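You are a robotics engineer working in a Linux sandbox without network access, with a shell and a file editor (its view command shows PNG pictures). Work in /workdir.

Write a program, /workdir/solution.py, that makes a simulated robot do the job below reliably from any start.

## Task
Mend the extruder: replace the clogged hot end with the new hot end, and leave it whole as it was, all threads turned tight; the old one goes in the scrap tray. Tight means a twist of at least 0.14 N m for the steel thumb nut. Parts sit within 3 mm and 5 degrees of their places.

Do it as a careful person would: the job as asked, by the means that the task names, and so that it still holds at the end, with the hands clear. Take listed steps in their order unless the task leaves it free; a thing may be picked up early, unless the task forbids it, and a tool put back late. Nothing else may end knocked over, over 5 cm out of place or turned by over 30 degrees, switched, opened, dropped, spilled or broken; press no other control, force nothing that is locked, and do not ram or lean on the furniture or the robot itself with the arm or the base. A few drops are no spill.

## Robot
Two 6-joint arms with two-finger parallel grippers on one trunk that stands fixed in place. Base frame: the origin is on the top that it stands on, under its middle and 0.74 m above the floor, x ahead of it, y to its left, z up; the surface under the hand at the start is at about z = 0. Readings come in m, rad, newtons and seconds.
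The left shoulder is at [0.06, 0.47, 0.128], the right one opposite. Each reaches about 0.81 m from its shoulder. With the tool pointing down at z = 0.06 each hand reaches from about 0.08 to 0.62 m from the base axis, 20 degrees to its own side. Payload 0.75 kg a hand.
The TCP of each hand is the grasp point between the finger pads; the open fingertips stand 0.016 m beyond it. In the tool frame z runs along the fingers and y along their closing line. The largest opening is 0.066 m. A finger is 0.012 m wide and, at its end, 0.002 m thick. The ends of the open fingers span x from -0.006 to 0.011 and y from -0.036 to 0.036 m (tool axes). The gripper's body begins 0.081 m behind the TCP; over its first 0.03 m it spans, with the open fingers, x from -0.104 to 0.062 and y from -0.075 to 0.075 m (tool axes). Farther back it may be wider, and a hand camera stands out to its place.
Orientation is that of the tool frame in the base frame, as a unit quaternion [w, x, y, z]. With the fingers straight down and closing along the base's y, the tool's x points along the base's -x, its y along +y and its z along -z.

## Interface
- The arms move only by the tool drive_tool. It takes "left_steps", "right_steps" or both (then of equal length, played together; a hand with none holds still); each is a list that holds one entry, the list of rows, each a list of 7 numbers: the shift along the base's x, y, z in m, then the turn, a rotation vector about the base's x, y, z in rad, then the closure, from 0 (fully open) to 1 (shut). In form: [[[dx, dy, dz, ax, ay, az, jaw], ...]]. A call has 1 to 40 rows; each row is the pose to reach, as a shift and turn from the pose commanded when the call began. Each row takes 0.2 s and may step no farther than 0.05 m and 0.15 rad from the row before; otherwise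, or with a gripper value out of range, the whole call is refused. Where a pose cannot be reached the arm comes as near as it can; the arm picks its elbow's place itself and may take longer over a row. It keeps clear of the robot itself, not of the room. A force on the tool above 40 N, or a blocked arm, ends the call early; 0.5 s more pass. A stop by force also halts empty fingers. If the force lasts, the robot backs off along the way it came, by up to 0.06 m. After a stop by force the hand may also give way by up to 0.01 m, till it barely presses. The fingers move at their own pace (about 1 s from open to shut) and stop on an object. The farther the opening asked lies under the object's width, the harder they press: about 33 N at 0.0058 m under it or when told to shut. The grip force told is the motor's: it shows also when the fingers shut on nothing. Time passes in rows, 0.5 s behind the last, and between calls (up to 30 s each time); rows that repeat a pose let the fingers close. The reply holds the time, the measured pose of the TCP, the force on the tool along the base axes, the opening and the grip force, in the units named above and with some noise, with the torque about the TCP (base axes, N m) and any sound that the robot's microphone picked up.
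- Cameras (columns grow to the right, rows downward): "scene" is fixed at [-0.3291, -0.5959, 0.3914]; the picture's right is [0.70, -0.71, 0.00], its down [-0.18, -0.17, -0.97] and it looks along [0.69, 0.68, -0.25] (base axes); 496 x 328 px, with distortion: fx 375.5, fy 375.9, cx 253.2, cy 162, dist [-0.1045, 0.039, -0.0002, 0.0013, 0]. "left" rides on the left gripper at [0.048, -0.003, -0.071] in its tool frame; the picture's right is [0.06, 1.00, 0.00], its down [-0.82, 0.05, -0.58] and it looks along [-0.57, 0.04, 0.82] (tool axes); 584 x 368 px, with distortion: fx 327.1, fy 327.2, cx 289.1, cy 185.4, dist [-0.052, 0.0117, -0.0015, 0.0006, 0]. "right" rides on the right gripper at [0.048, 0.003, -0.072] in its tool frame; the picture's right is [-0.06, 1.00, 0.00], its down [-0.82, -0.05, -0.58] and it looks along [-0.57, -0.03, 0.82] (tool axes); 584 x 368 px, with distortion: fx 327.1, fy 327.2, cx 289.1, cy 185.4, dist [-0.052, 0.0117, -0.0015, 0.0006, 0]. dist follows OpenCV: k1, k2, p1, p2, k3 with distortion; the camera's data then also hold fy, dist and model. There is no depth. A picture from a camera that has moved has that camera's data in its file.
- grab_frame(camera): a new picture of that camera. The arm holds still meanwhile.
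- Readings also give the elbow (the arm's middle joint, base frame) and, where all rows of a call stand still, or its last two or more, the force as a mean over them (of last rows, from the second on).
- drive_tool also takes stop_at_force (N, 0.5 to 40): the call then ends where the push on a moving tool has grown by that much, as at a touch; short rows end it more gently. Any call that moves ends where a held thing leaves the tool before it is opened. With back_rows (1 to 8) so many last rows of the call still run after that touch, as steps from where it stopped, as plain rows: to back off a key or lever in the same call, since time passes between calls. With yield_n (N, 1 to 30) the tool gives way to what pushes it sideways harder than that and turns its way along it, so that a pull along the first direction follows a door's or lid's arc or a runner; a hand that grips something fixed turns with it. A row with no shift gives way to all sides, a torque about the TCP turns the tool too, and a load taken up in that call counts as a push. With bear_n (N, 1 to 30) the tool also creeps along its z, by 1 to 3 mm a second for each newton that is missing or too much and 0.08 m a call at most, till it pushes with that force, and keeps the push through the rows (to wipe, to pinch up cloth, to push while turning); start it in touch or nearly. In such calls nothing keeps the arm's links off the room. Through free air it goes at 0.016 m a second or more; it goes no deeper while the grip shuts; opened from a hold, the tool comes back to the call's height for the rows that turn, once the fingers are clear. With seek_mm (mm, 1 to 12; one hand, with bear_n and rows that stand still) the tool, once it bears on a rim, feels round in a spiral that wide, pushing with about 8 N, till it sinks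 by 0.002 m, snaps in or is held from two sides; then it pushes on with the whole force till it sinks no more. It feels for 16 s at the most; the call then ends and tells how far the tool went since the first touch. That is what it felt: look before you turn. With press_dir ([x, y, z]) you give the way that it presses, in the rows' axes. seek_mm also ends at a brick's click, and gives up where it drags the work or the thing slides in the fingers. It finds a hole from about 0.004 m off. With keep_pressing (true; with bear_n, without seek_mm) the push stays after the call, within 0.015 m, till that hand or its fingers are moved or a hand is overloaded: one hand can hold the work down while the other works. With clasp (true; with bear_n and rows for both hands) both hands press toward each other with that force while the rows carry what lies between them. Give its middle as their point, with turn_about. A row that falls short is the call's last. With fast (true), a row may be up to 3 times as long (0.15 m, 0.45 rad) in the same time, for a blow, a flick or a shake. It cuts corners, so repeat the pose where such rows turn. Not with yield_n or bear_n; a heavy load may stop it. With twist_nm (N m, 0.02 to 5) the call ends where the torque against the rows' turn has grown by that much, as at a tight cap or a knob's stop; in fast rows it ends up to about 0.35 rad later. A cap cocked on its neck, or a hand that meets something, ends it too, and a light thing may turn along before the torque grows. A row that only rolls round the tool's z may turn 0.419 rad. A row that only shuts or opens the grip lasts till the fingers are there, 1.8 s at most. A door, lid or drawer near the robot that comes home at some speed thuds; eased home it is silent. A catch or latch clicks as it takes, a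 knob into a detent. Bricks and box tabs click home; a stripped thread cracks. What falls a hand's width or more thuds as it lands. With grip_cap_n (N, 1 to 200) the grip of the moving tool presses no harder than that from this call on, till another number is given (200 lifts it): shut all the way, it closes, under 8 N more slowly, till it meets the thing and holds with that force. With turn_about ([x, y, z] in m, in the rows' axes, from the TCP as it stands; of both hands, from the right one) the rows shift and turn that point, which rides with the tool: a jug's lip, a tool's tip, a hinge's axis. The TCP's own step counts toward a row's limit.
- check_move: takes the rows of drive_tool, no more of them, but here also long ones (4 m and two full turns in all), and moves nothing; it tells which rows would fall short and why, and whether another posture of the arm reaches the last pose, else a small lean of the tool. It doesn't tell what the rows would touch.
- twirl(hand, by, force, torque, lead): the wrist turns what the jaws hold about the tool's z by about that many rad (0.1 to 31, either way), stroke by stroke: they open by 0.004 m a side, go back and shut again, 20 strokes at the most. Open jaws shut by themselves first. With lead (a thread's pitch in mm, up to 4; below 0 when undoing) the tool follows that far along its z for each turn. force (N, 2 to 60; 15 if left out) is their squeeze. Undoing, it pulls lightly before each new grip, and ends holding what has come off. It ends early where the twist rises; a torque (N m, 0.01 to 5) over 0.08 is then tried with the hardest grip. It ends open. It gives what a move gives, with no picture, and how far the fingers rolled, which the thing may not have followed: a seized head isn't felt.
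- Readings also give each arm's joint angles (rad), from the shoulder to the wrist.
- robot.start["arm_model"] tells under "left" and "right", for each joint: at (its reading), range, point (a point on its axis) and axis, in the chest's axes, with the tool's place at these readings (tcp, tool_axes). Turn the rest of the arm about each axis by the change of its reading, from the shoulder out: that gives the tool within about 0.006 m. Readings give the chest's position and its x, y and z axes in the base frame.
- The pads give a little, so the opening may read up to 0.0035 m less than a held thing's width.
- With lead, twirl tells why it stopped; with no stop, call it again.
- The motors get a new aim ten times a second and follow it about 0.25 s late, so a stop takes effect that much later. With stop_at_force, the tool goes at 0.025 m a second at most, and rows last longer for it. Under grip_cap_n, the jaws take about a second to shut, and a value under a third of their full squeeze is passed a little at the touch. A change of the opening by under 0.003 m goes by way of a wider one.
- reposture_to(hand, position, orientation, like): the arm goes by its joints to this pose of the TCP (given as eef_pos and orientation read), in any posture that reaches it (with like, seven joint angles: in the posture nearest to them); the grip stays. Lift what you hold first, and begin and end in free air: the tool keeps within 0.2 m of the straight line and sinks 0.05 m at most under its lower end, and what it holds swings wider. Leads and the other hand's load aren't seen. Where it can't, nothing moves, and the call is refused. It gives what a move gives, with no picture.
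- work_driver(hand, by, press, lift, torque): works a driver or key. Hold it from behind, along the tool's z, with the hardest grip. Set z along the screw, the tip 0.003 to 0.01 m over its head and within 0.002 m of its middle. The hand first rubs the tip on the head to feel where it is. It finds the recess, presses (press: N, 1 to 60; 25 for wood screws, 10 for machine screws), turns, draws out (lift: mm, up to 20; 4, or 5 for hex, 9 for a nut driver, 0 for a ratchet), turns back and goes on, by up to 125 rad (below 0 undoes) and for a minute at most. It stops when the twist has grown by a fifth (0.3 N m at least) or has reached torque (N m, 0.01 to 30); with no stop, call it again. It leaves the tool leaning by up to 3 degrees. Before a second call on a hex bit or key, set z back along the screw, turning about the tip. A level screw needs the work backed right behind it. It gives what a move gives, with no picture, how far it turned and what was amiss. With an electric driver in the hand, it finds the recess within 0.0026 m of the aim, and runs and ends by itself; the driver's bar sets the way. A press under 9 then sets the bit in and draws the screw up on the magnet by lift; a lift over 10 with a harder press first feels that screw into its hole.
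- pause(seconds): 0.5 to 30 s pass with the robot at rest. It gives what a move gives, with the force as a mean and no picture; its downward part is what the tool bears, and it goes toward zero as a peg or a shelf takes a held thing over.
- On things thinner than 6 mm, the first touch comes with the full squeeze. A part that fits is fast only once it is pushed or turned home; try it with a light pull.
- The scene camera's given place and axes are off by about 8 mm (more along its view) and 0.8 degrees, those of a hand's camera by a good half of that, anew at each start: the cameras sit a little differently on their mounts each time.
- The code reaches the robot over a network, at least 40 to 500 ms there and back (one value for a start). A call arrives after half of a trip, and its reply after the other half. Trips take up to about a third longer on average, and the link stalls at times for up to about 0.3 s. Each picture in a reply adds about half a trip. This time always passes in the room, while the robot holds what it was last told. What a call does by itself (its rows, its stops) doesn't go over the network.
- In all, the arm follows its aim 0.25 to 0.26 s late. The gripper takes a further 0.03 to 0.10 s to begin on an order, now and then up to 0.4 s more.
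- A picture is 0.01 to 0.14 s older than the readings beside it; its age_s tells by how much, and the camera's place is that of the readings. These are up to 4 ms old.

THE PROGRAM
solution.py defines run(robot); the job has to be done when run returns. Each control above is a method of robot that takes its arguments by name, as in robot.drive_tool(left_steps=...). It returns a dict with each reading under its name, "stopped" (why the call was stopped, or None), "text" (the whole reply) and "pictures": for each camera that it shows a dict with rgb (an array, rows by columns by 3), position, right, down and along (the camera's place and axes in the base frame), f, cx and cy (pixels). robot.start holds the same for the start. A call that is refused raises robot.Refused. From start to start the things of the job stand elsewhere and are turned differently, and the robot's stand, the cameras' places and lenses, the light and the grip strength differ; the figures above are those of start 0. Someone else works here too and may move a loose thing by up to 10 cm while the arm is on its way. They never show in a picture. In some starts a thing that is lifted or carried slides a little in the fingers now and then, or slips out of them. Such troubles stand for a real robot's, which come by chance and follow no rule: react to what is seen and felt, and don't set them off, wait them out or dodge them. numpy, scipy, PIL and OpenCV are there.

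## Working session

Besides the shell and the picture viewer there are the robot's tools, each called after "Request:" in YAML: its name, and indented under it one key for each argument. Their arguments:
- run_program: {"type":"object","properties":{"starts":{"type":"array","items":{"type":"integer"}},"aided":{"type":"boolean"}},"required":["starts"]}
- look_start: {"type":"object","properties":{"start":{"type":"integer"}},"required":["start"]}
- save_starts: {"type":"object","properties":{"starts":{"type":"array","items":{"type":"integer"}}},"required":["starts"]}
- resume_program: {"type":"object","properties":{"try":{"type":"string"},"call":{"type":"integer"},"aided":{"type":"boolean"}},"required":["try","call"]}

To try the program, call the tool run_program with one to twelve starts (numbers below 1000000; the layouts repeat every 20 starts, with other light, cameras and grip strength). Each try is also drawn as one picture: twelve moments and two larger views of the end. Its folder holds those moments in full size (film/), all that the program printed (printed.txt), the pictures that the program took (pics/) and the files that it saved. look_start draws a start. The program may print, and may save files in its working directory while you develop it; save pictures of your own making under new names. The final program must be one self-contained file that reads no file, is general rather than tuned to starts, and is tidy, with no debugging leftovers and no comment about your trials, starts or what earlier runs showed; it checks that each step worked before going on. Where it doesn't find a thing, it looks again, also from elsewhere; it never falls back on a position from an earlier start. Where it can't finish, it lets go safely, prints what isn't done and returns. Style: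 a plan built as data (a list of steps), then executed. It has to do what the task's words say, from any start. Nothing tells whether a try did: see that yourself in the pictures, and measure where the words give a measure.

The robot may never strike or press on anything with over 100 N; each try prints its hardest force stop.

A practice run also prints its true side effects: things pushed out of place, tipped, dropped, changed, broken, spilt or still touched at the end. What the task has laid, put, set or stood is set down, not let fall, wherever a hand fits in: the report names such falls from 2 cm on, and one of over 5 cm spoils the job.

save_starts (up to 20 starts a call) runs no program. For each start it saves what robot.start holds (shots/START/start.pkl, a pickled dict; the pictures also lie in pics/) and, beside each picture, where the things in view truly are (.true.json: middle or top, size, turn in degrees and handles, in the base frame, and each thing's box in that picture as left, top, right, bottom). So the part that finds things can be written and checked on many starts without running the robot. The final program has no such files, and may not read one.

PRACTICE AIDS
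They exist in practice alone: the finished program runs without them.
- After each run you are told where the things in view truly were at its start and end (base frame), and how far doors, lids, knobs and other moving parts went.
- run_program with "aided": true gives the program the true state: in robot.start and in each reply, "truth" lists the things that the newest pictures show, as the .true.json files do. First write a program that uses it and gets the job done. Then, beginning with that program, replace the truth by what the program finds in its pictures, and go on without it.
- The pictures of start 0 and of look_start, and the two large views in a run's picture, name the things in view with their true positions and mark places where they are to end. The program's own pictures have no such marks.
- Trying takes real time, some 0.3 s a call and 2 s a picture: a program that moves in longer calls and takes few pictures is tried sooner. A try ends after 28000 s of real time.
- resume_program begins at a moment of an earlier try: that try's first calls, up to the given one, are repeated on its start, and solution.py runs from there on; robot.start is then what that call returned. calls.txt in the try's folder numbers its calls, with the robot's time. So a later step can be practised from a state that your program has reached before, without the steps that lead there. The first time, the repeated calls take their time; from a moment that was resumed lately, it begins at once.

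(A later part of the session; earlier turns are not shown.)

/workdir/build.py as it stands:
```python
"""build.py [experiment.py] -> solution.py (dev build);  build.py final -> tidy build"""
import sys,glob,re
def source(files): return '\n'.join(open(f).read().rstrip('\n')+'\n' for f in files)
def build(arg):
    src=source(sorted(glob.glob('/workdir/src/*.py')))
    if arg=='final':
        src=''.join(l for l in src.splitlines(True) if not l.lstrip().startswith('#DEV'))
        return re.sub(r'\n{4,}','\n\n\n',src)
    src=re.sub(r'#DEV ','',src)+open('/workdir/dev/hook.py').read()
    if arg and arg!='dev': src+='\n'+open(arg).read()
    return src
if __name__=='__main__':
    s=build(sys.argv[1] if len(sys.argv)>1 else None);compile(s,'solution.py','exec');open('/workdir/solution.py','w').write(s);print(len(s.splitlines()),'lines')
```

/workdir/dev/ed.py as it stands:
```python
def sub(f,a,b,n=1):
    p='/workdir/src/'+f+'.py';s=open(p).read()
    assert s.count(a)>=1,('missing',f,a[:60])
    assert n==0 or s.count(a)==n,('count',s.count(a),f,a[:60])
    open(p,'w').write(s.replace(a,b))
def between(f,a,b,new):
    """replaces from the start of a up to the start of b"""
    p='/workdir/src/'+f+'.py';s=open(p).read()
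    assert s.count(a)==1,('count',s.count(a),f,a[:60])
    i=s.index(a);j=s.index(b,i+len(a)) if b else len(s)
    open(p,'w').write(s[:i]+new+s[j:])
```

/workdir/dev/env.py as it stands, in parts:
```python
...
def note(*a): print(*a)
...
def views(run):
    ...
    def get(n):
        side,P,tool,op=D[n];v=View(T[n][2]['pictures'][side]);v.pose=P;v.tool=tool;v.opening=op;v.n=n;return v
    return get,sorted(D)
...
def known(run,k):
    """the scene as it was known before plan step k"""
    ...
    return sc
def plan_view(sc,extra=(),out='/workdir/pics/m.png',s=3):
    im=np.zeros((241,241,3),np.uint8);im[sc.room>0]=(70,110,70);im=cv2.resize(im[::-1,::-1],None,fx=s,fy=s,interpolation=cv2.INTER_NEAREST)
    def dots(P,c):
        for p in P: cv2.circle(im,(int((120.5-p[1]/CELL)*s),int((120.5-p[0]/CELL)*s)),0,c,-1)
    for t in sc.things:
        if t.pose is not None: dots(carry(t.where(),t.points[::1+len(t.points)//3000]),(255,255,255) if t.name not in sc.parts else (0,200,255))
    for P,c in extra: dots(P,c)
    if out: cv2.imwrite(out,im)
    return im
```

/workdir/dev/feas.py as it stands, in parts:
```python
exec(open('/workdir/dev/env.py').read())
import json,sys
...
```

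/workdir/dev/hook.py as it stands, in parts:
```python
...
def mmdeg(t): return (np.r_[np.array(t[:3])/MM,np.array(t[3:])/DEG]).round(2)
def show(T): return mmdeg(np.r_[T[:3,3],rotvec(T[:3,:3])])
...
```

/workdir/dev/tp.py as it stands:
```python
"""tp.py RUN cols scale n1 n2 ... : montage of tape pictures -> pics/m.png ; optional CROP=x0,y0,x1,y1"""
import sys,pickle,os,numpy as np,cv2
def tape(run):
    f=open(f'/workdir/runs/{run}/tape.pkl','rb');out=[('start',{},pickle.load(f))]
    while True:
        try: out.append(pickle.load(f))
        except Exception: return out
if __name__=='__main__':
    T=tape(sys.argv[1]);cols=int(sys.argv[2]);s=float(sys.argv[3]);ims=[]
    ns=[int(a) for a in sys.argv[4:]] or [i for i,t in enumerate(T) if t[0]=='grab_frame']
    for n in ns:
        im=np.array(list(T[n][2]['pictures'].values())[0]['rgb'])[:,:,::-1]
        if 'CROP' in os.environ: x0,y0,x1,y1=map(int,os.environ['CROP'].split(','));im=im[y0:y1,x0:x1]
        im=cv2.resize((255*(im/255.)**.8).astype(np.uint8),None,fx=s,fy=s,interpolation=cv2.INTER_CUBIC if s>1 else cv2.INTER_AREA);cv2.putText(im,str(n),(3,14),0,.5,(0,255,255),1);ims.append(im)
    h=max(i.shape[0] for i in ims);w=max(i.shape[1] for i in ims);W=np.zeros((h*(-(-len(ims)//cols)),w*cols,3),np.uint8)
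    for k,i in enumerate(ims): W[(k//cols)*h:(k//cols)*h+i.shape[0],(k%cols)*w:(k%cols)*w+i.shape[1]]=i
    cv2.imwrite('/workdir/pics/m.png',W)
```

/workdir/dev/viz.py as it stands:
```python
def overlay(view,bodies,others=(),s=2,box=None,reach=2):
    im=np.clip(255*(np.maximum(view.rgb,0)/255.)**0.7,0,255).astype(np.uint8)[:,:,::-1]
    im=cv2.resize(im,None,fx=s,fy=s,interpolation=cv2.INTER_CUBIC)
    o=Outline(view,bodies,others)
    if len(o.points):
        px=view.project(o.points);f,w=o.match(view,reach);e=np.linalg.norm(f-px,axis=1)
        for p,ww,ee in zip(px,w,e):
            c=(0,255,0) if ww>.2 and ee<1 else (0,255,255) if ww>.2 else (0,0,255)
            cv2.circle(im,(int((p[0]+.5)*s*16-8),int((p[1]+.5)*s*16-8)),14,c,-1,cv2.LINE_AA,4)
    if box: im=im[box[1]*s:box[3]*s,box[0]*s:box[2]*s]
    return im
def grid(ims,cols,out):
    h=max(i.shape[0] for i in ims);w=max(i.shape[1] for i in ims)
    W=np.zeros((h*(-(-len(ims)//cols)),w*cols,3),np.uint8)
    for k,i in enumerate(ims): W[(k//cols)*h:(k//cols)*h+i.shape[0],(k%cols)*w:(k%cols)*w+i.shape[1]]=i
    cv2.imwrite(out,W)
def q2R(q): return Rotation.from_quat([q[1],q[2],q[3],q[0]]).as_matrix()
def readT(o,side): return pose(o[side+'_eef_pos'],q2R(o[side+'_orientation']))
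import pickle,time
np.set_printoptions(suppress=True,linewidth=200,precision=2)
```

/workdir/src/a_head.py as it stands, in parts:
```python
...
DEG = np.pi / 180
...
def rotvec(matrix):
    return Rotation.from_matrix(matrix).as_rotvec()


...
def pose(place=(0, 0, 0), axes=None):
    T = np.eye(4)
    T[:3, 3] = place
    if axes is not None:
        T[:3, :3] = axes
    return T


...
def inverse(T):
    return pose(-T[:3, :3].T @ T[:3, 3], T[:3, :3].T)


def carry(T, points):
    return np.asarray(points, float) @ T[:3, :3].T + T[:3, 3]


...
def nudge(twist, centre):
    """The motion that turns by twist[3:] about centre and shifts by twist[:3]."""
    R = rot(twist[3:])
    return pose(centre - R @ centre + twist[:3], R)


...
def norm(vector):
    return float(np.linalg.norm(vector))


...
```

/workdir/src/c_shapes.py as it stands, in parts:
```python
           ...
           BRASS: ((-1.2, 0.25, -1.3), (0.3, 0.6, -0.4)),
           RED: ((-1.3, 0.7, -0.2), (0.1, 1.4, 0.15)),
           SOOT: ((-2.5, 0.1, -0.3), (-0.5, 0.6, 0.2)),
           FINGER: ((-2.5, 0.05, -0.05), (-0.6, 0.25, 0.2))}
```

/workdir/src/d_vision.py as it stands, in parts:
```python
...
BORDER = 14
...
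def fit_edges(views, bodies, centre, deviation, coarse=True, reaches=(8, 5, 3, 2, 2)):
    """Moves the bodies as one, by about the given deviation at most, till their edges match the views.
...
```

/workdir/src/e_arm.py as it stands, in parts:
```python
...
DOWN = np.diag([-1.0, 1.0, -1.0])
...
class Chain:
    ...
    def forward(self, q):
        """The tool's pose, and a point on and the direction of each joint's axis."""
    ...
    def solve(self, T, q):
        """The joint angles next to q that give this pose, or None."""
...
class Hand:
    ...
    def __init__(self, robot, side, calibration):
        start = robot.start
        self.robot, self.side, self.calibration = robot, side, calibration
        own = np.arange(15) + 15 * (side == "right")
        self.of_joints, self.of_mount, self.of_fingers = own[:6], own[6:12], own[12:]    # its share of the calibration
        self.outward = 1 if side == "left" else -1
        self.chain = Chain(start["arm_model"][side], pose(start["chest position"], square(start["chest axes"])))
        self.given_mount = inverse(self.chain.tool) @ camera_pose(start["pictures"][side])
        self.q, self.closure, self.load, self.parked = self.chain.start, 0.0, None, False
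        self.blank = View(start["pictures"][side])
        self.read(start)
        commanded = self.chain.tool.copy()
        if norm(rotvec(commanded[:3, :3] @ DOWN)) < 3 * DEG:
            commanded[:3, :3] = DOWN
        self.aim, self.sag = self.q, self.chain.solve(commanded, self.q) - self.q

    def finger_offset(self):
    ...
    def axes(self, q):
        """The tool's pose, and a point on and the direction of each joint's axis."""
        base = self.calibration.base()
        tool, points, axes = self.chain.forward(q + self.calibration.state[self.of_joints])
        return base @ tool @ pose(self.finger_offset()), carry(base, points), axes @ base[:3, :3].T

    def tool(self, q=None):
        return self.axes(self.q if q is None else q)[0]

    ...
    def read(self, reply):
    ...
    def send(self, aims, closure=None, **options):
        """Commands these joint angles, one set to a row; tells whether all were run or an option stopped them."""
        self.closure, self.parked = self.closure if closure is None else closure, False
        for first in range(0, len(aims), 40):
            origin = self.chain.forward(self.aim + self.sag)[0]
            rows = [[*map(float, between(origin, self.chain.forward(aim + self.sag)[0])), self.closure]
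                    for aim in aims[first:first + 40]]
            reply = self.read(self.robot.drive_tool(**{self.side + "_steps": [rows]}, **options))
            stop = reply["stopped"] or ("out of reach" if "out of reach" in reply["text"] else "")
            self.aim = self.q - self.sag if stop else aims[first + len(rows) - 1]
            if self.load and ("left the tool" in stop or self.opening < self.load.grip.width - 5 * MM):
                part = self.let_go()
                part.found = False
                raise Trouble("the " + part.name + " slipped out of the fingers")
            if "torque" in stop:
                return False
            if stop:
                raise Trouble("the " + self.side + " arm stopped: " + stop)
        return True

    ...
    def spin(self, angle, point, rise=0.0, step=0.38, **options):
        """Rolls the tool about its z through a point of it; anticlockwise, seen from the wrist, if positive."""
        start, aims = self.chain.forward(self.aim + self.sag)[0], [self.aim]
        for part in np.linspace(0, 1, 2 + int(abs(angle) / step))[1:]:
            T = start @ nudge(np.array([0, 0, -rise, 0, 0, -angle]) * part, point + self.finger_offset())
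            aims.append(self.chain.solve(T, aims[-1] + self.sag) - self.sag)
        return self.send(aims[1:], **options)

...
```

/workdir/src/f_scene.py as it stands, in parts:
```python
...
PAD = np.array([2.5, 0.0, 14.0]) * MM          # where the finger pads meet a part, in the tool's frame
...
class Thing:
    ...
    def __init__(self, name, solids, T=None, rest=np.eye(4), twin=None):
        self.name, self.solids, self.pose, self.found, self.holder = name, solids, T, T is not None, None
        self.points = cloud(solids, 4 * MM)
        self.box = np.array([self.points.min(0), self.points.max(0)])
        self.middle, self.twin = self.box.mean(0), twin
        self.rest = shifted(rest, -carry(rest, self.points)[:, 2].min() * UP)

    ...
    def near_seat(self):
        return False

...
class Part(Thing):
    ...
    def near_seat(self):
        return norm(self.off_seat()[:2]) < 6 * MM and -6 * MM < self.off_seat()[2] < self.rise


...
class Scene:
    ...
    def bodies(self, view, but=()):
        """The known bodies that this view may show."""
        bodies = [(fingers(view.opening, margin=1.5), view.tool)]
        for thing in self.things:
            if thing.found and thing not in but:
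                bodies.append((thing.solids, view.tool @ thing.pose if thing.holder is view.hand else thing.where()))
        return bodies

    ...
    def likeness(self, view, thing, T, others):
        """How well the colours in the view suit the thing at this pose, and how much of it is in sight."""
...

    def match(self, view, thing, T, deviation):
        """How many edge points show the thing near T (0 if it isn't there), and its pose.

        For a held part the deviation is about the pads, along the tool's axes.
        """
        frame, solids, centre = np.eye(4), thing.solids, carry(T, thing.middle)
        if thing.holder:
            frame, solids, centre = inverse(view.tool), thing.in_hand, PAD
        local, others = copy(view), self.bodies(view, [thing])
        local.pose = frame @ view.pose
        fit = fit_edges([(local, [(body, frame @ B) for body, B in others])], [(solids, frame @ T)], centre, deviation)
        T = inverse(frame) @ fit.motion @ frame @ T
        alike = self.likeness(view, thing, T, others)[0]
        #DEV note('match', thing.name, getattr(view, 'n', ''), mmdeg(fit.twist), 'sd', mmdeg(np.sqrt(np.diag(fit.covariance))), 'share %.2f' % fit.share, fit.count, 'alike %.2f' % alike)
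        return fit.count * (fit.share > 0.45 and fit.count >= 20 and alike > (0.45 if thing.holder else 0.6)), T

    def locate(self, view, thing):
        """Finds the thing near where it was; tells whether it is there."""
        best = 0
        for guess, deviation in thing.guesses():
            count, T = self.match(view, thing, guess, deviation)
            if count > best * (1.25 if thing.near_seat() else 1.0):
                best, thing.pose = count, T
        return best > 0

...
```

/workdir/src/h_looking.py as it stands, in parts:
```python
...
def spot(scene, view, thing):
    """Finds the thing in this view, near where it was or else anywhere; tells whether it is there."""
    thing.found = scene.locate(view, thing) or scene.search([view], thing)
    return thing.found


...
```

```bash
cd /workdir && cat > /tmp/w.py <<'E'
exec(open('/workdir/dev/env.py').read())
ims=[]
for r,ns in (('033_start51',[308,310,326]),('033_start52',[311,322,324]),('033_start55',[332,344,346,348,350,354])):
    T=tape(r)
    for n in ns:
        im=np.asarray(list(T[n][2]['pictures'].values())[0]['rgb'])[:,:,::-1].copy()
        cv2.putText(im,f'{r[-2:]} {n}',(5,20),0,0.7,(0,255,255),2);ims.append(cv2.resize(im,None,fx=.8,fy=.8))
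cv2.imwrite('/workdir/pics/m.png',np.vstack([np.hstack(ims[i:i+3]) for i in range(0,12,3)]))
E
OMP_NUM_THREADS=1 python /tmp/w.py; for s in 52 55; do awk '/===== lay/,/===== put in/' runs/033_start$s/log.txt | awk '/match tray/{f++} f>=2' | grep "match clogged\|in hand\|pic" | cut -c1-170 | tail -32; done
```

```text
 #311 pic left
match clogged hot end 311 [-0.01 -0.11  0.06 -0.01 -0.08  0.01] sd [0.91 0.74 1.76 1.74 0.8  1.24] share 0.73 16 alike 0.96
match clogged hot end 311 [0.93 0.03 0.85 0.08 5.6  0.1 ] sd [1.78 0.87 1.84 1.79 1.7  1.25] share 0.67 14 alike 0.97
match clogged hot end 311 [-1.   -0.04 -0.91  0.04 -5.63  0.06] sd [1.82 0.9  1.89 1.75 1.76 1.31] share 0.55 12 alike 0.97
match clogged hot end 311 [-0.08 -0.17  0.17 -0.04 -0.1  -0.04] sd [1.47 0.86 3.15 1.75 1.19 1.3 ] share 0.73 16 alike 0.96
match clogged hot end 311 [-0.01 -0.02  0.01 -0.07 -0.01  0.03] sd [0.55 0.46 0.92 4.09 0.56 2.5 ] share 0.73 16 alike 0.96
match clogged hot end 311 [-0.42 -0.21 -0.14  0.01 -0.    0.05] sd [1.56 0.63 3.65 1.98 3.82 1.91] share 0.16 5 alike 0.61
match clogged hot end 311 [ 0.3  -0.02  0.21 -0.17 11.92 -0.09] sd [0.59 0.46 0.92 4.09 0.6  2.47] share 0.73 16 alike 0.96
match clogged hot end 311 [-1.38 -0.11 -0.57  0.04 -0.31  0.02] sd [1.69 1.23 3.67 1.98 3.67 1.96] share 0.26 5 alike 1.00
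match clogged hot end 311 [ -0.11  -0.    -0.1   -0.05 -10.08  -0.03] sd [0.99 0.5  1.   4.16 1.03 2.55] share 0.52 12 alike 0.98
match clogged hot end 311 [-0.73  0.07 -0.3  -0.02  0.17 -0.22] sd [1.56 1.23 3.15 1.99 2.2  1.2 ] share 0.05 2 alike 0.43
match clogged hot end 311 [-0.03 -0.01 -0.01 -0.04 -0.03 -0.04] sd [0.65 0.49 0.94 4.97 1.27 1.11] share 0.05 2 alike 0.43
match clogged hot end 311 [ 0.  0.  0.  0.  0. -0.] sd [4.  1.5 4.  2.  4.  2. ] share 0.00 0 alike 0.94
match clogged hot end 311 [0. 0. 0. 0. 0. 0.] sd [1.  0.5 1.  5.  8.  5. ] share 0.00 0 alike 0.94
match clogged hot end 311 [ 0.22 -0.06  0.15 -0.02  0.03  0.13] sd [3.27 1.28 3.06 1.99 3.52 1.48] share 0.00 0 alike 0.37
match clogged hot end 311 [ 0.03 -0.07  0.05 -0.75  3.18  6.72] sd [1.   0.5  0.99 4.91 3.08 1.2 ] share 0.05 3 alike 0.45
match clogged hot end 311 [0. 0. 0. 0. 0. 0.] sd [4.  1.5 4.  2.  4.  2. ] share 0.00 0 alike 0.63
match clogged hot end 311 [ 0.  0.  0.  0. -0.  0.] sd [1.  0.5 1.  5.  8.  5. ] share 0.00 0 alike 0.62
match clogged hot end 311 [-0.36  0.18 -0.35  0.11 -0.02 -0.26] sd [3.09 1.22 2.79 1.93 3.11 1.56] share 0.05 3 alike 0.39
match clogged hot end 311 [ 0.02  0.01  0.03  0.55  0.93 -1.37] sd [0.98 0.5  0.97 4.61 2.69 2.04] share 0.09 4 alike 0.43
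match clogged hot end 311 [-0.1   0.   -0.07 -0.   -0.03 -0.  ] sd [2.65 1.48 3.53 2.   3.91 2.  ] share 0.00 0 alike 0.30
match clogged hot end 311 [-0.01  0.   -0.   -0.   -0.1  -0.  ] sd [0.95 0.5  0.98 4.97 5.78 4.99] share 0.00 0 alike 0.30
 #322 pic left
match clogged hot end 322 [-1.17 -0.47  0.15 -0.13  0.05 -0.47] sd [1.69 3.61 1.45 1.96 1.99 3.41] share 0.05 3 alike 0.63
match clogged hot end 322 [-1.83 -1.76  1.24 -0.29  0.04 -0.26] sd [0.8  3.57 2.18 0.99 2.79 0.7 ] share 0.42 25 alike 0.84
match clogged hot end 322 [-2.74 -1.29  0.92  0.38 -0.27  2.08] sd [3.   3.49 2.27 2.88 2.93 7.19] share 0.13 8 alike 0.63
 #324 pic left
match clogged hot end 324 [ 0.13 -0.11 -0.    0.    0.    0.01] sd [0.94 2.79 1.48 2.   2.   3.78] share 0.10 6 alike 0.71
match clogged hot end 324 [ 1.22  6.98 -0.21 -0.29  0.09 -0.15] sd [0.32 1.36 2.6  1.67 2.92 0.75] share 0.51 42 alike 0.90
match clogged hot end 332 [ 0.42 -0.01  0.15  0.    0.08  0.01] sd [1.67 1.5  3.79 2.   3.93 2.  ] share 0.05 1 alike 0.92
match clogged hot end 332 [ 0.01 -0.    0.01  0.    0.18  0.03] sd [0.88 0.5  0.99 5.   5.13 4.98] share 0.05 1 alike 0.91
match clogged hot end 332 [-0.5  -0.03 -0.13 -0.    0.07  0.01] sd [1.34 1.22 3.13 1.99 3.16 1.49] share 0.03 2 alike 0.74
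match clogged hot end 332 [-0.01 -0.   -0.   -0.01  0.09  0.01] sd [0.53 0.5  0.94 4.95 3.3  1.95] share 0.03 2 alike 0.74
match clogged hot end 332 [ 0.  0.  0. -0.  0. -0.] sd [4.  1.5 4.  2.  4.  2. ] share 0.00 0 alike 0.62
match clogged hot end 332 [ 0.  0.  0. -0.  0. -0.] sd [1.  0.5 1.  5.  8.  5. ] share 0.00 0 alike 0.63
match clogged hot end 332 [ 0.34 -0.06  0.64 -0.05  0.44  0.07] sd [3.22 1.23 2.64 1.9  3.27 1.27] share 0.07 5 alike 0.80
match clogged hot end 332 [-0.05  0.01 -0.06  0.64 -0.37 -1.72] sd [0.95 0.49 0.93 4.63 1.35 1.9 ] share 0.12 9 alike 0.80
match clogged hot end 332 [ 0.12  0.    0.06 -0.    0.03 -0.  ] sd [2.49 1.48 3.65 2.   3.91 2.  ] share 0.00 0 alike 0.42
match clogged hot end 332 [ 0.01 -0.    0.   -0.    0.11  0.  ] sd [0.95 0.5  0.99 4.95 5.9  4.99] share 0.00 0 alike 0.42
 #344 pic left
match clogged hot end 344 [-0.01 -0.    0.   -0.    0.   -0.01] sd [3.87 4.   1.5  2.   2.   3.97] share 0.00 0 alike 0.18
match clogged hot end 344 [-1.09 -1.79  1.19 -0.23  0.04  2.74] sd [1.72 1.86 1.78 2.42 2.98 2.43] share 0.08 10 alike 0.80
match clogged hot end 344 [-0.31 -0.95  0.35 -0.16  0.   -0.5 ] sd [2.45 4.7  2.61 2.9  2.98 5.48] share 0.06 4 alike 0.75
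 #346 pic left
match clogged hot end 346 [ 0. -0.  0. -0. -0.  0.] sd [4.   3.99 1.5  2.   2.   4.  ] share 0.00 0 alike 0.03
match clogged hot end 346 [-0.07  0.04 -0.01  0.12 -0.06 -1.79] sd [1.33 0.8  2.96 2.91 2.94 3.23] share 0.11 5 alike 0.63
match clogged hot end 346 [-0.67  1.86  0.11  0.18  0.01  2.82] sd [1.75 1.83 2.96 2.95 3.   3.37] share 0.18 7 alike 0.60
 #348 pic left
match clogged hot end 348 [ 0.  0. -0.  0. -0.  0.] sd [3.98 4.   1.5  2.   2.   4.  ] share 0.00 0 alike 0.04
match clogged hot end 348 [ 1.13  5.44 -0.46  0.05  0.08 -2.64] sd [0.49 1.43 2.75 2.29 2.97 1.02] share 0.32 27 alike 0.96
match clogged hot end 348 [ 1.68 -2.42  0.27 -0.08  0.02 -1.23] sd [0.73 1.74 2.78 2.83 2.99 2.09] share 0.11 10 alike 0.89
 #350 pic left
match clogged hot end 350 [0.46 0.49 0.07 0.01 0.01 1.24] sd [5.73 2.53 2.96 3.   3.   6.83] share 0.08 2 alike 0.51
match clogged hot end 350 [ 0.67  0.16  0.08 -0.01 -0.01  0.21] sd [3.54 6.56 2.92 3.   3.   8.57] share 0.30 3 alike 0.68
 #352 pic left
match clogged hot end 352 [ 0.1  -0.49  0.07 -0.05 -0.01  0.17] sd [2.71 1.48 2.87 2.97 3.   8.19] share 0.24 4 alike 0.71
match clogged hot end 352 [ 0.3   0.44  0.02  0.02 -0.01 -0.27] sd [4.51 5.13 2.96 2.98 3.   7.96] share 0.09 1 alike 0.76
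match clogged hot end 352 [ 1.83 -2.1   0.28  0.05  0.05  0.9 ] sd [3.36 2.34 2.9  2.79 2.92 6.56] share 0.14 3 alike 0.54
match clogged hot end 352 [ 1.9  -0.22  0.25  0.01 -0.01 -0.98] sd [2.18 2.63 2.88 2.94 3.   4.52] share 0.19 4 alike 0.58
 #354 pic left
match clogged hot end 354 [ 0.28 -3.3   0.2  -0.    0.04 -1.01] sd [0.79 0.82 2.71 2.04 2.99 1.41] share 0.71 25 alike 0.84
```

View /workdir/pics/m.png

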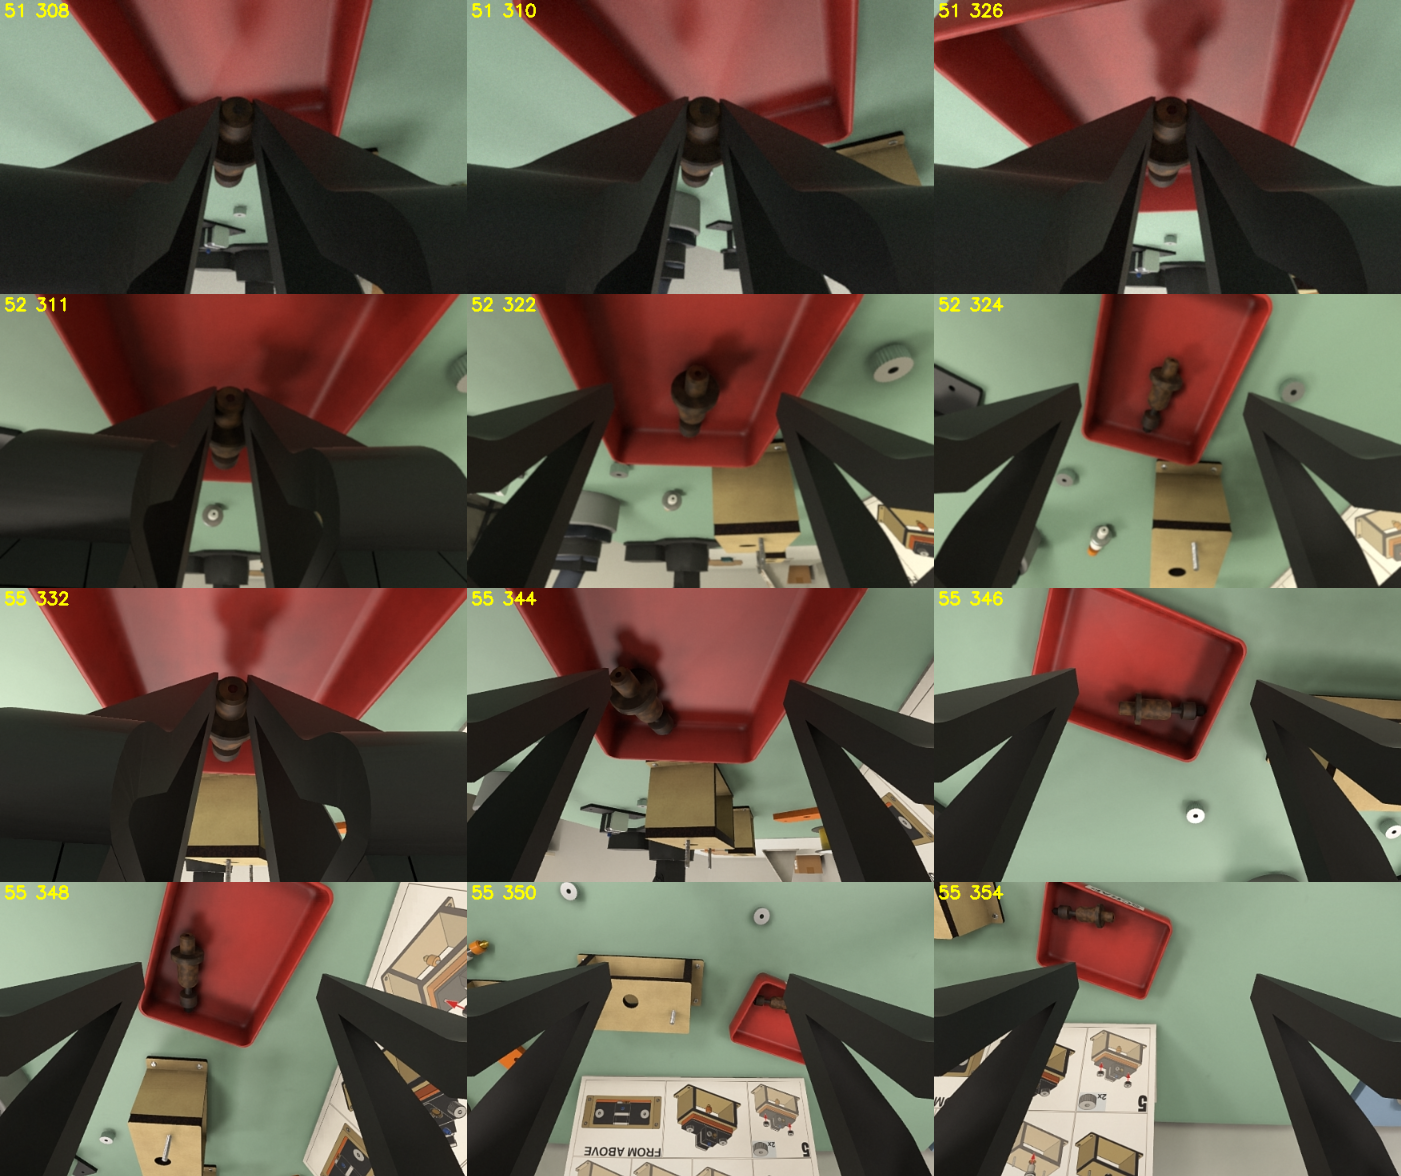

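```bash
cd /workdir && cat > /tmp/w.py <<'E'
exec(open('/workdir/dev/env.py').read())
for r,n,pts in (('033_start51',308,[(330,50),(350,80),(200,30),(420,60),(380,120)]),('033_start51',326,[(330,60),(295,60),(200,60)]),('033_start52',322,[(285,105),(285,130),(283,160),(320,80),(265,130),(250,80),(310,120)]),('033_start55',344,[(200,110),(215,135),(245,165),(205,65),(170,100),(300,150),(330,60),(240,120)]),('033_start55',348,[(150,110),(150,135),(165,70),(170,110),(135,110)])):
    get,ns=views(r);v=get(n)
    print(r,n,[(p,v.tint[p[1]+BORDER,p[0]+BORDER].round(2).tolist()) for p in pts])
E
OMP_NUM_THREADS=1 python /tmp/w.py | sed 's/\([0-9]\.[0-9][0-9]\)[0-9]*/\1/g'; cat dev/viz.py | head -30
```

```text
033_start51 308 [((330, 50), [-0.27, 0.74, 0.07]), ((350, 80), [-0.20, 0.64, 0.07]), ((200, 30), [-0.25, 0.61, 0.05]), ((420, 60), [-1.12, 1.23, -0.05]), ((380, 120), [-1.40, 1.25, -0.11])]
033_start51 326 [((330, 60), [-0.68, 0.74, 0.07]), ((295, 60), [-0.87, 0.97, 0.07]), ((200, 60), [-0.20, 0.63, 0.10])]
033_start52 322 [((285, 105), [-1.75, 0.72, -0.18]), ((285, 130), [-1.57, 0.44, -0.18]), ((283, 160), [-0.85, 0.43, -0.11]), ((320, 80), [-1.46, 1.11, -0.05]), ((265, 130), [-1.65, 0.46, -0.14]), ((250, 80), [-0.81, 1.02, 0.03]), ((310, 120), [-1.82, 0.55, -0.10])]
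033_start55 344 [((200, 110), [-1.55, 0.50, -0.10]), ((215, 135), [-1.75, 0.43, -0.07]), ((245, 165), [-1.79, 0.38, 0.01]), ((205, 65), [-1.28, 1.11, -0.00]), ((170, 100), [-1.32, 0.68, 0.05]), ((300, 150), [-0.41, 0.75, 0.10]), ((330, 60), [-0.27, 0.68, 0.10]), ((240, 120), [-1.64, 0.98, 0.01])]
033_start55 348 [((150, 110), [-1.12, 0.17, 0.01]), ((150, 135), [-1.17, 0.23, 0.05]), ((165, 70), [0.03, 0.01, 0.01]), ((170, 110), [-1.13, 0.25, 0.02]), ((135, 110), [-0.81, 0.03, 0.01])]
def overlay(view,bodies,others=(),s=2,box=None,reach=2):
    im=np.clip(255*(np.maximum(view.rgb,0)/255.)**0.7,0,255).astype(np.uint8)[:,:,::-1]
    im=cv2.resize(im,None,fx=s,fy=s,interpolation=cv2.INTER_CUBIC)
    o=Outline(view,bodies,others)
    if len(o.points):
        px=view.project(o.points);f,w=o.match(view,reach);e=np.linalg.norm(f-px,axis=1)
        for p,ww,ee in zip(px,w,e):
            c=(0,255,0) if ww>.2 and ee<1 else (0,255,255) if ww>.2 else (0,0,255)
            cv2.circle(im,(int((p[0]+.5)*s*16-8),int((p[1]+.5)*s*16-8)),14,c,-1,cv2.LINE_AA,4)
    if box: im=im[box[1]*s:box[3]*s,box[0]*s:box[2]*s]
    return im
def grid(ims,cols,out):
    h=max(i.shape[0] for i in ims);w=max(i.shape[1] for i in ims)
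    W=np.zeros((h*(-(-len(ims)//cols)),w*cols,3),np.uint8)
    for k,i in enumerate(ims): W[(k//cols)*h:(k//cols)*h+i.shape[0],(k%cols)*w:(k%cols)*w+i.shape[1]]=i
    cv2.imwrite(out,W)
def q2R(q): return Rotation.from_quat([q[1],q[2],q[3],q[0]]).as_matrix()
def readT(o,side): return pose(o[side+'_eef_pos'],q2R(o[side+'_orientation']))
import pickle,time
np.set_printoptions(suppress=True,linewidth=200,precision=2)
```

```bash
cd /workdir && cat > /tmp/e.py <<'E'
import sys;sys.path.insert(0,'dev')
from ed import *
# start pose
sub('e_arm','''        commanded = self.chain.tool.copy()
        if norm(rotvec(commanded[:3, :3] @ DOWN)) < 3 * DEG:
            commanded[:3, :3] = DOWN
        self.aim, self.sag = self.q, self.chain.solve(commanded, self.q) - self.q
''','''        self.aim, self.sag, self.commanded = self.q, np.zeros(6), self.chain.tool.copy()
        if norm(rotvec(self.commanded[:3, :3] @ DOWN)) < 3 * DEG:
            self.commanded[:3, :3] = DOWN
''')
sub('e_arm','''            origin = self.chain.forward(self.aim + self.sag)[0]
            rows = [[*map(float, between(origin, self.chain.forward(aim + self.sag)[0])), self.closure]
''','''            rows = [[*map(float, between(self.commanded, self.chain.forward(aim + self.sag)[0])), self.closure]
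''')
sub('e_arm','''            self.aim = self.q - self.sag if stop else aims[first + len(rows) - 1]
''','''            self.aim = self.q - self.sag if stop else aims[first + len(rows) - 1]
            self.commanded = self.chain.forward(self.aim + self.sag)[0]
''')
sub('e_arm','''        start, aims = self.chain.forward(self.aim + self.sag)[0], [self.aim]
''','''        aims = [self.aim]
''')
sub('e_arm','''            T = start @ nudge(np.array([0, 0, -rise''','''            T = self.commanded @ nudge(np.array([0, 0, -rise''')
# colours
sub('c_shapes','RED: ((-1.3, 0.7, -0.2), (0.1, 1.4, 0.15))','RED: ((-1.8, 0.62, -0.2), (0.1, 1.4, 0.15))')
sub('c_shapes','SOOT: ((-2.5, 0.1, -0.3), (-0.5, 0.6, 0.2))','SOOT: ((-2.5, 0.1, -0.3), (-0.5, 0.7, 0.2))')
# sliding along
between('f_scene','''    def match(self, view, thing, T, deviation):''','''    def locate(self''','''    def match(self, view, thing, T, deviation):
        """How many edge points show the thing near T (0 if it isn't there), and its pose.

        For a held part the deviation is about the pads, along the tool's axes.
        """
        frame, solids = (inverse(view.tool), thing.in_hand) if thing.holder else (np.eye(4), thing.solids)
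        local, others = copy(view), self.bodies(view, [thing])
        local.pose = frame @ view.pose
        hiding = [(body, frame @ B) for body, B in others]

        def fitted(start):
            centre = PAD if thing.holder else carry(start, thing.middle)
            fit = fit_edges([(local, hiding)], [(solids, frame @ start)], centre, deviation)
            return fit, inverse(frame) @ fit.motion @ frame @ start

        fit, T = fitted(T)
        if not thing.holder and not thing.near_seat() and fit.count >= 20 and 0.3 < fit.share < 0.75:    # only its long edges may match
            others_along = [fitted(T @ pose(part * thing.length)) for part in (-0.3, -0.2, -0.1, 0.1, 0.2, 0.3)]
            fit, T = max([(fit, T)] + others_along, key=lambda other: other[0].share * (1.1 if other[0] is fit else other[0].count > 0.8 * fit.count))
        alike = self.likeness(view, thing, T, others)[0]
        #DEV note('match', thing.name, getattr(view, 'n', ''), mmdeg(fit.twist), 'sd', mmdeg(np.sqrt(np.diag(fit.covariance))), 'share %.2f' % fit.share, fit.count, 'alike %.2f' % alike)
        return fit.count * (fit.share > 0.45 and fit.count >= 20 and alike > (0.45 if thing.holder else 0.6)), T

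''')
sub('f_scene','''        self.middle, self.twin = self.box.mean(0), twin
''','''        self.middle, self.twin, extent = self.box.mean(0), twin, self.box[1] - self.box[0]
        self.length = extent * (np.arange(3) == extent.argmax())
''')
E
python /tmp/e.py && grep -n "near_seat()" src/f_scene.py && cat > dev/t_plate.py <<'E'
exec(open('/workdir/dev/env.py').read())
r='033_start54';sc=known(r,10);get,ns=views(r);p=sc.parts['clamp plate'];ims=[]
for n in (408,410,439,441,443,471):
    v=get(n);v.hand=sc.hands[0];t=time.time();print(n,spot(sc,v,p),show(p.pose),round(time.time()-t,1))
    ims.append(overlay(v,[(p.solids,p.pose)],sc.bodies(v,[p]),1))
grid(ims,3,'/workdir/pics/m.png')
E
OMP_NUM_THREADS=1 python dev/t_plate.py | cut -c1-170
```

```text
71:        if not self.near_seat():
301:        if not thing.holder and not thing.near_seat() and fit.count >= 20 and 0.3 < fit.share < 0.75:    # only its long edges may match
313:            if count > best * (1.25 if thing.near_seat() else 1.0):
match clamp plate 408 [-4.19  7.11  0.32  0.05  0.02  0.13] sd [3.36 2.01 1.49 1.99 1.99 0.68] share 0.18 46 alike 0.03
match clamp plate 408 [-2.73  5.36  0.24 -0.08  0.23 -3.39] sd [3.61 2.15 1.49 2.   1.99 1.99] share 0.03 7 alike 0.01
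guess clamp plate 408 0.47 [ 196.41 -190.59   -0.      0.      0.    120.  ]
match clamp plate 408 [ 7.81  4.52  0.23 -0.34 -0.16  0.03] sd [0.72 0.71 1.04 1.56 1.35 0.51] share 0.82 143 alike 0.90
match clamp plate 408 [ 0.01 -0.    0.01 -0.02  0.01  0.01] sd [0.57 0.54 0.78 1.16 1.11 0.48] share 0.82 143 alike 0.93
match clamp plate 408 [-0.11 -0.12  0.15 -0.24 -0.15  0.01] sd [0.3  0.33 0.59 0.78 0.79 0.45] share 0.90 152 alike 0.93
408 True [ 171.87 -207.12    0.67   -0.17   -0.44  -59.47] 4.6
match clamp plate 410 [ 0.07  0.07 -0.47  0.29  0.81 -0.1 ] sd [0.14 0.09 0.2  0.48 0.32 0.12] share 0.92 240 alike 0.98
match clamp plate 410 [-0.32 -0.16 -0.59  0.54  0.4  -0.09] sd [0.35 0.21 0.22 0.53 0.47 0.11] share 0.79 208 alike 0.92
410 True [ 171.86 -207.02    0.2    -0.32    0.45  -59.57] 0.8
match clamp plate 439 [ 1.54 -2.68 -0.55 -0.26 -0.03 -0.19] sd [3.57 2.49 1.3  1.59 1.97 3.71] share 0.01 4 alike 0.38
match clamp plate 439 [ 0.89 -1.59 -0.39 -0.27 -0.08 -0.09] sd [3.56 2.41 1.29 1.51 1.93 3.4 ] share 0.02 5 alike 0.38
guess clamp plate 439 0.55 [ 188.12 -228.77    0.      0.      0.    180.  ]
match clamp plate 439 [  0.94 -17.86   0.17   0.43   0.18   6.12] sd [0.09 0.53 0.18 0.35 0.53 0.11] share 0.81 211 alike 0.81
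match clamp plate 439 [ 0.01 -0.07 -0.    0.03  0.04  0.  ] sd [0.09 0.53 0.17 0.35 0.52 0.11] share 0.80 210 alike 0.82
match clamp plate 439 [-0.05  0.45  0.06 -0.28 -0.01 -0.03] sd [0.06 0.21 0.16 0.16 0.48 0.11] share 0.91 237 alike 0.96
439 True [ 188.98 -246.16    0.23    0.15    0.19    6.09] 2.1
match clamp plate 441 [-0.31 -0.46 -0.28  0.53 -0.09 -0.04] sd [0.06 0.15 0.24 0.33 0.61 0.11] share 0.92 241 alike 0.98
match clamp plate 441 [-0.32 -0.36 -0.21  0.34 -0.1  -0.05] sd [0.07 0.25 0.27 0.49 0.63 0.11] share 0.78 208 alike 0.95
441 True [ 188.69 -246.57   -0.05    0.67    0.07    6.05] 0.7
match clamp plate 443 [ 0.12  0.16 -0.08 -0.08 -0.01  0.1 ] sd [0.05 0.12 0.17 0.19 0.59 0.07] share 0.90 248 alike 0.96
match clamp plate 443 [ 0.22 -0.7  -0.34  0.4  -0.03  0.13] sd [0.06 0.11 0.2  0.22 0.68 0.09] share 0.76 220 alike 0.95
443 True [ 188.8  -246.42   -0.13    0.59    0.06    6.16] 0.9
match clamp plate 471 [ 1.82 -2.92 -0.06 -0.1  -0.15 -1.09] sd [0.91 0.94 1.3  1.76 1.93 1.25] share 0.03 8 alike 0.47
match clamp plate 471 [ 1.71 -0.93  0.12  0.1  -0.1  -0.74] sd [0.85 0.4  1.22 1.63 1.9  1.25] share 0.05 15 alike 0.47
guess clamp plate 471 0.83 [ 190.72 -212.14   -0.      0.      0.    -60.  ]
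match clamp plate 471 [13.4   8.    0.15  0.44 -0.02  0.44] sd [0.47 0.28 0.21 0.6  0.45 0.07] share 0.78 199 alike 0.94
match clamp plate 471 [ 0.03  0.02 -0.01  0.    0.02 -0.  ] sd [0.46 0.27 0.21 0.58 0.44 0.07] share 0.78 198 alike 0.95
match clamp plate 471 [ 0.16  0.09 -0.05 -0.01  0.11 -0.  ] sd [0.16 0.1  0.19 0.52 0.36 0.07] share 0.92 235 alike 0.90
471 True [ 204.27 -204.      0.1     0.36   -0.4   120.44] 3.0
```

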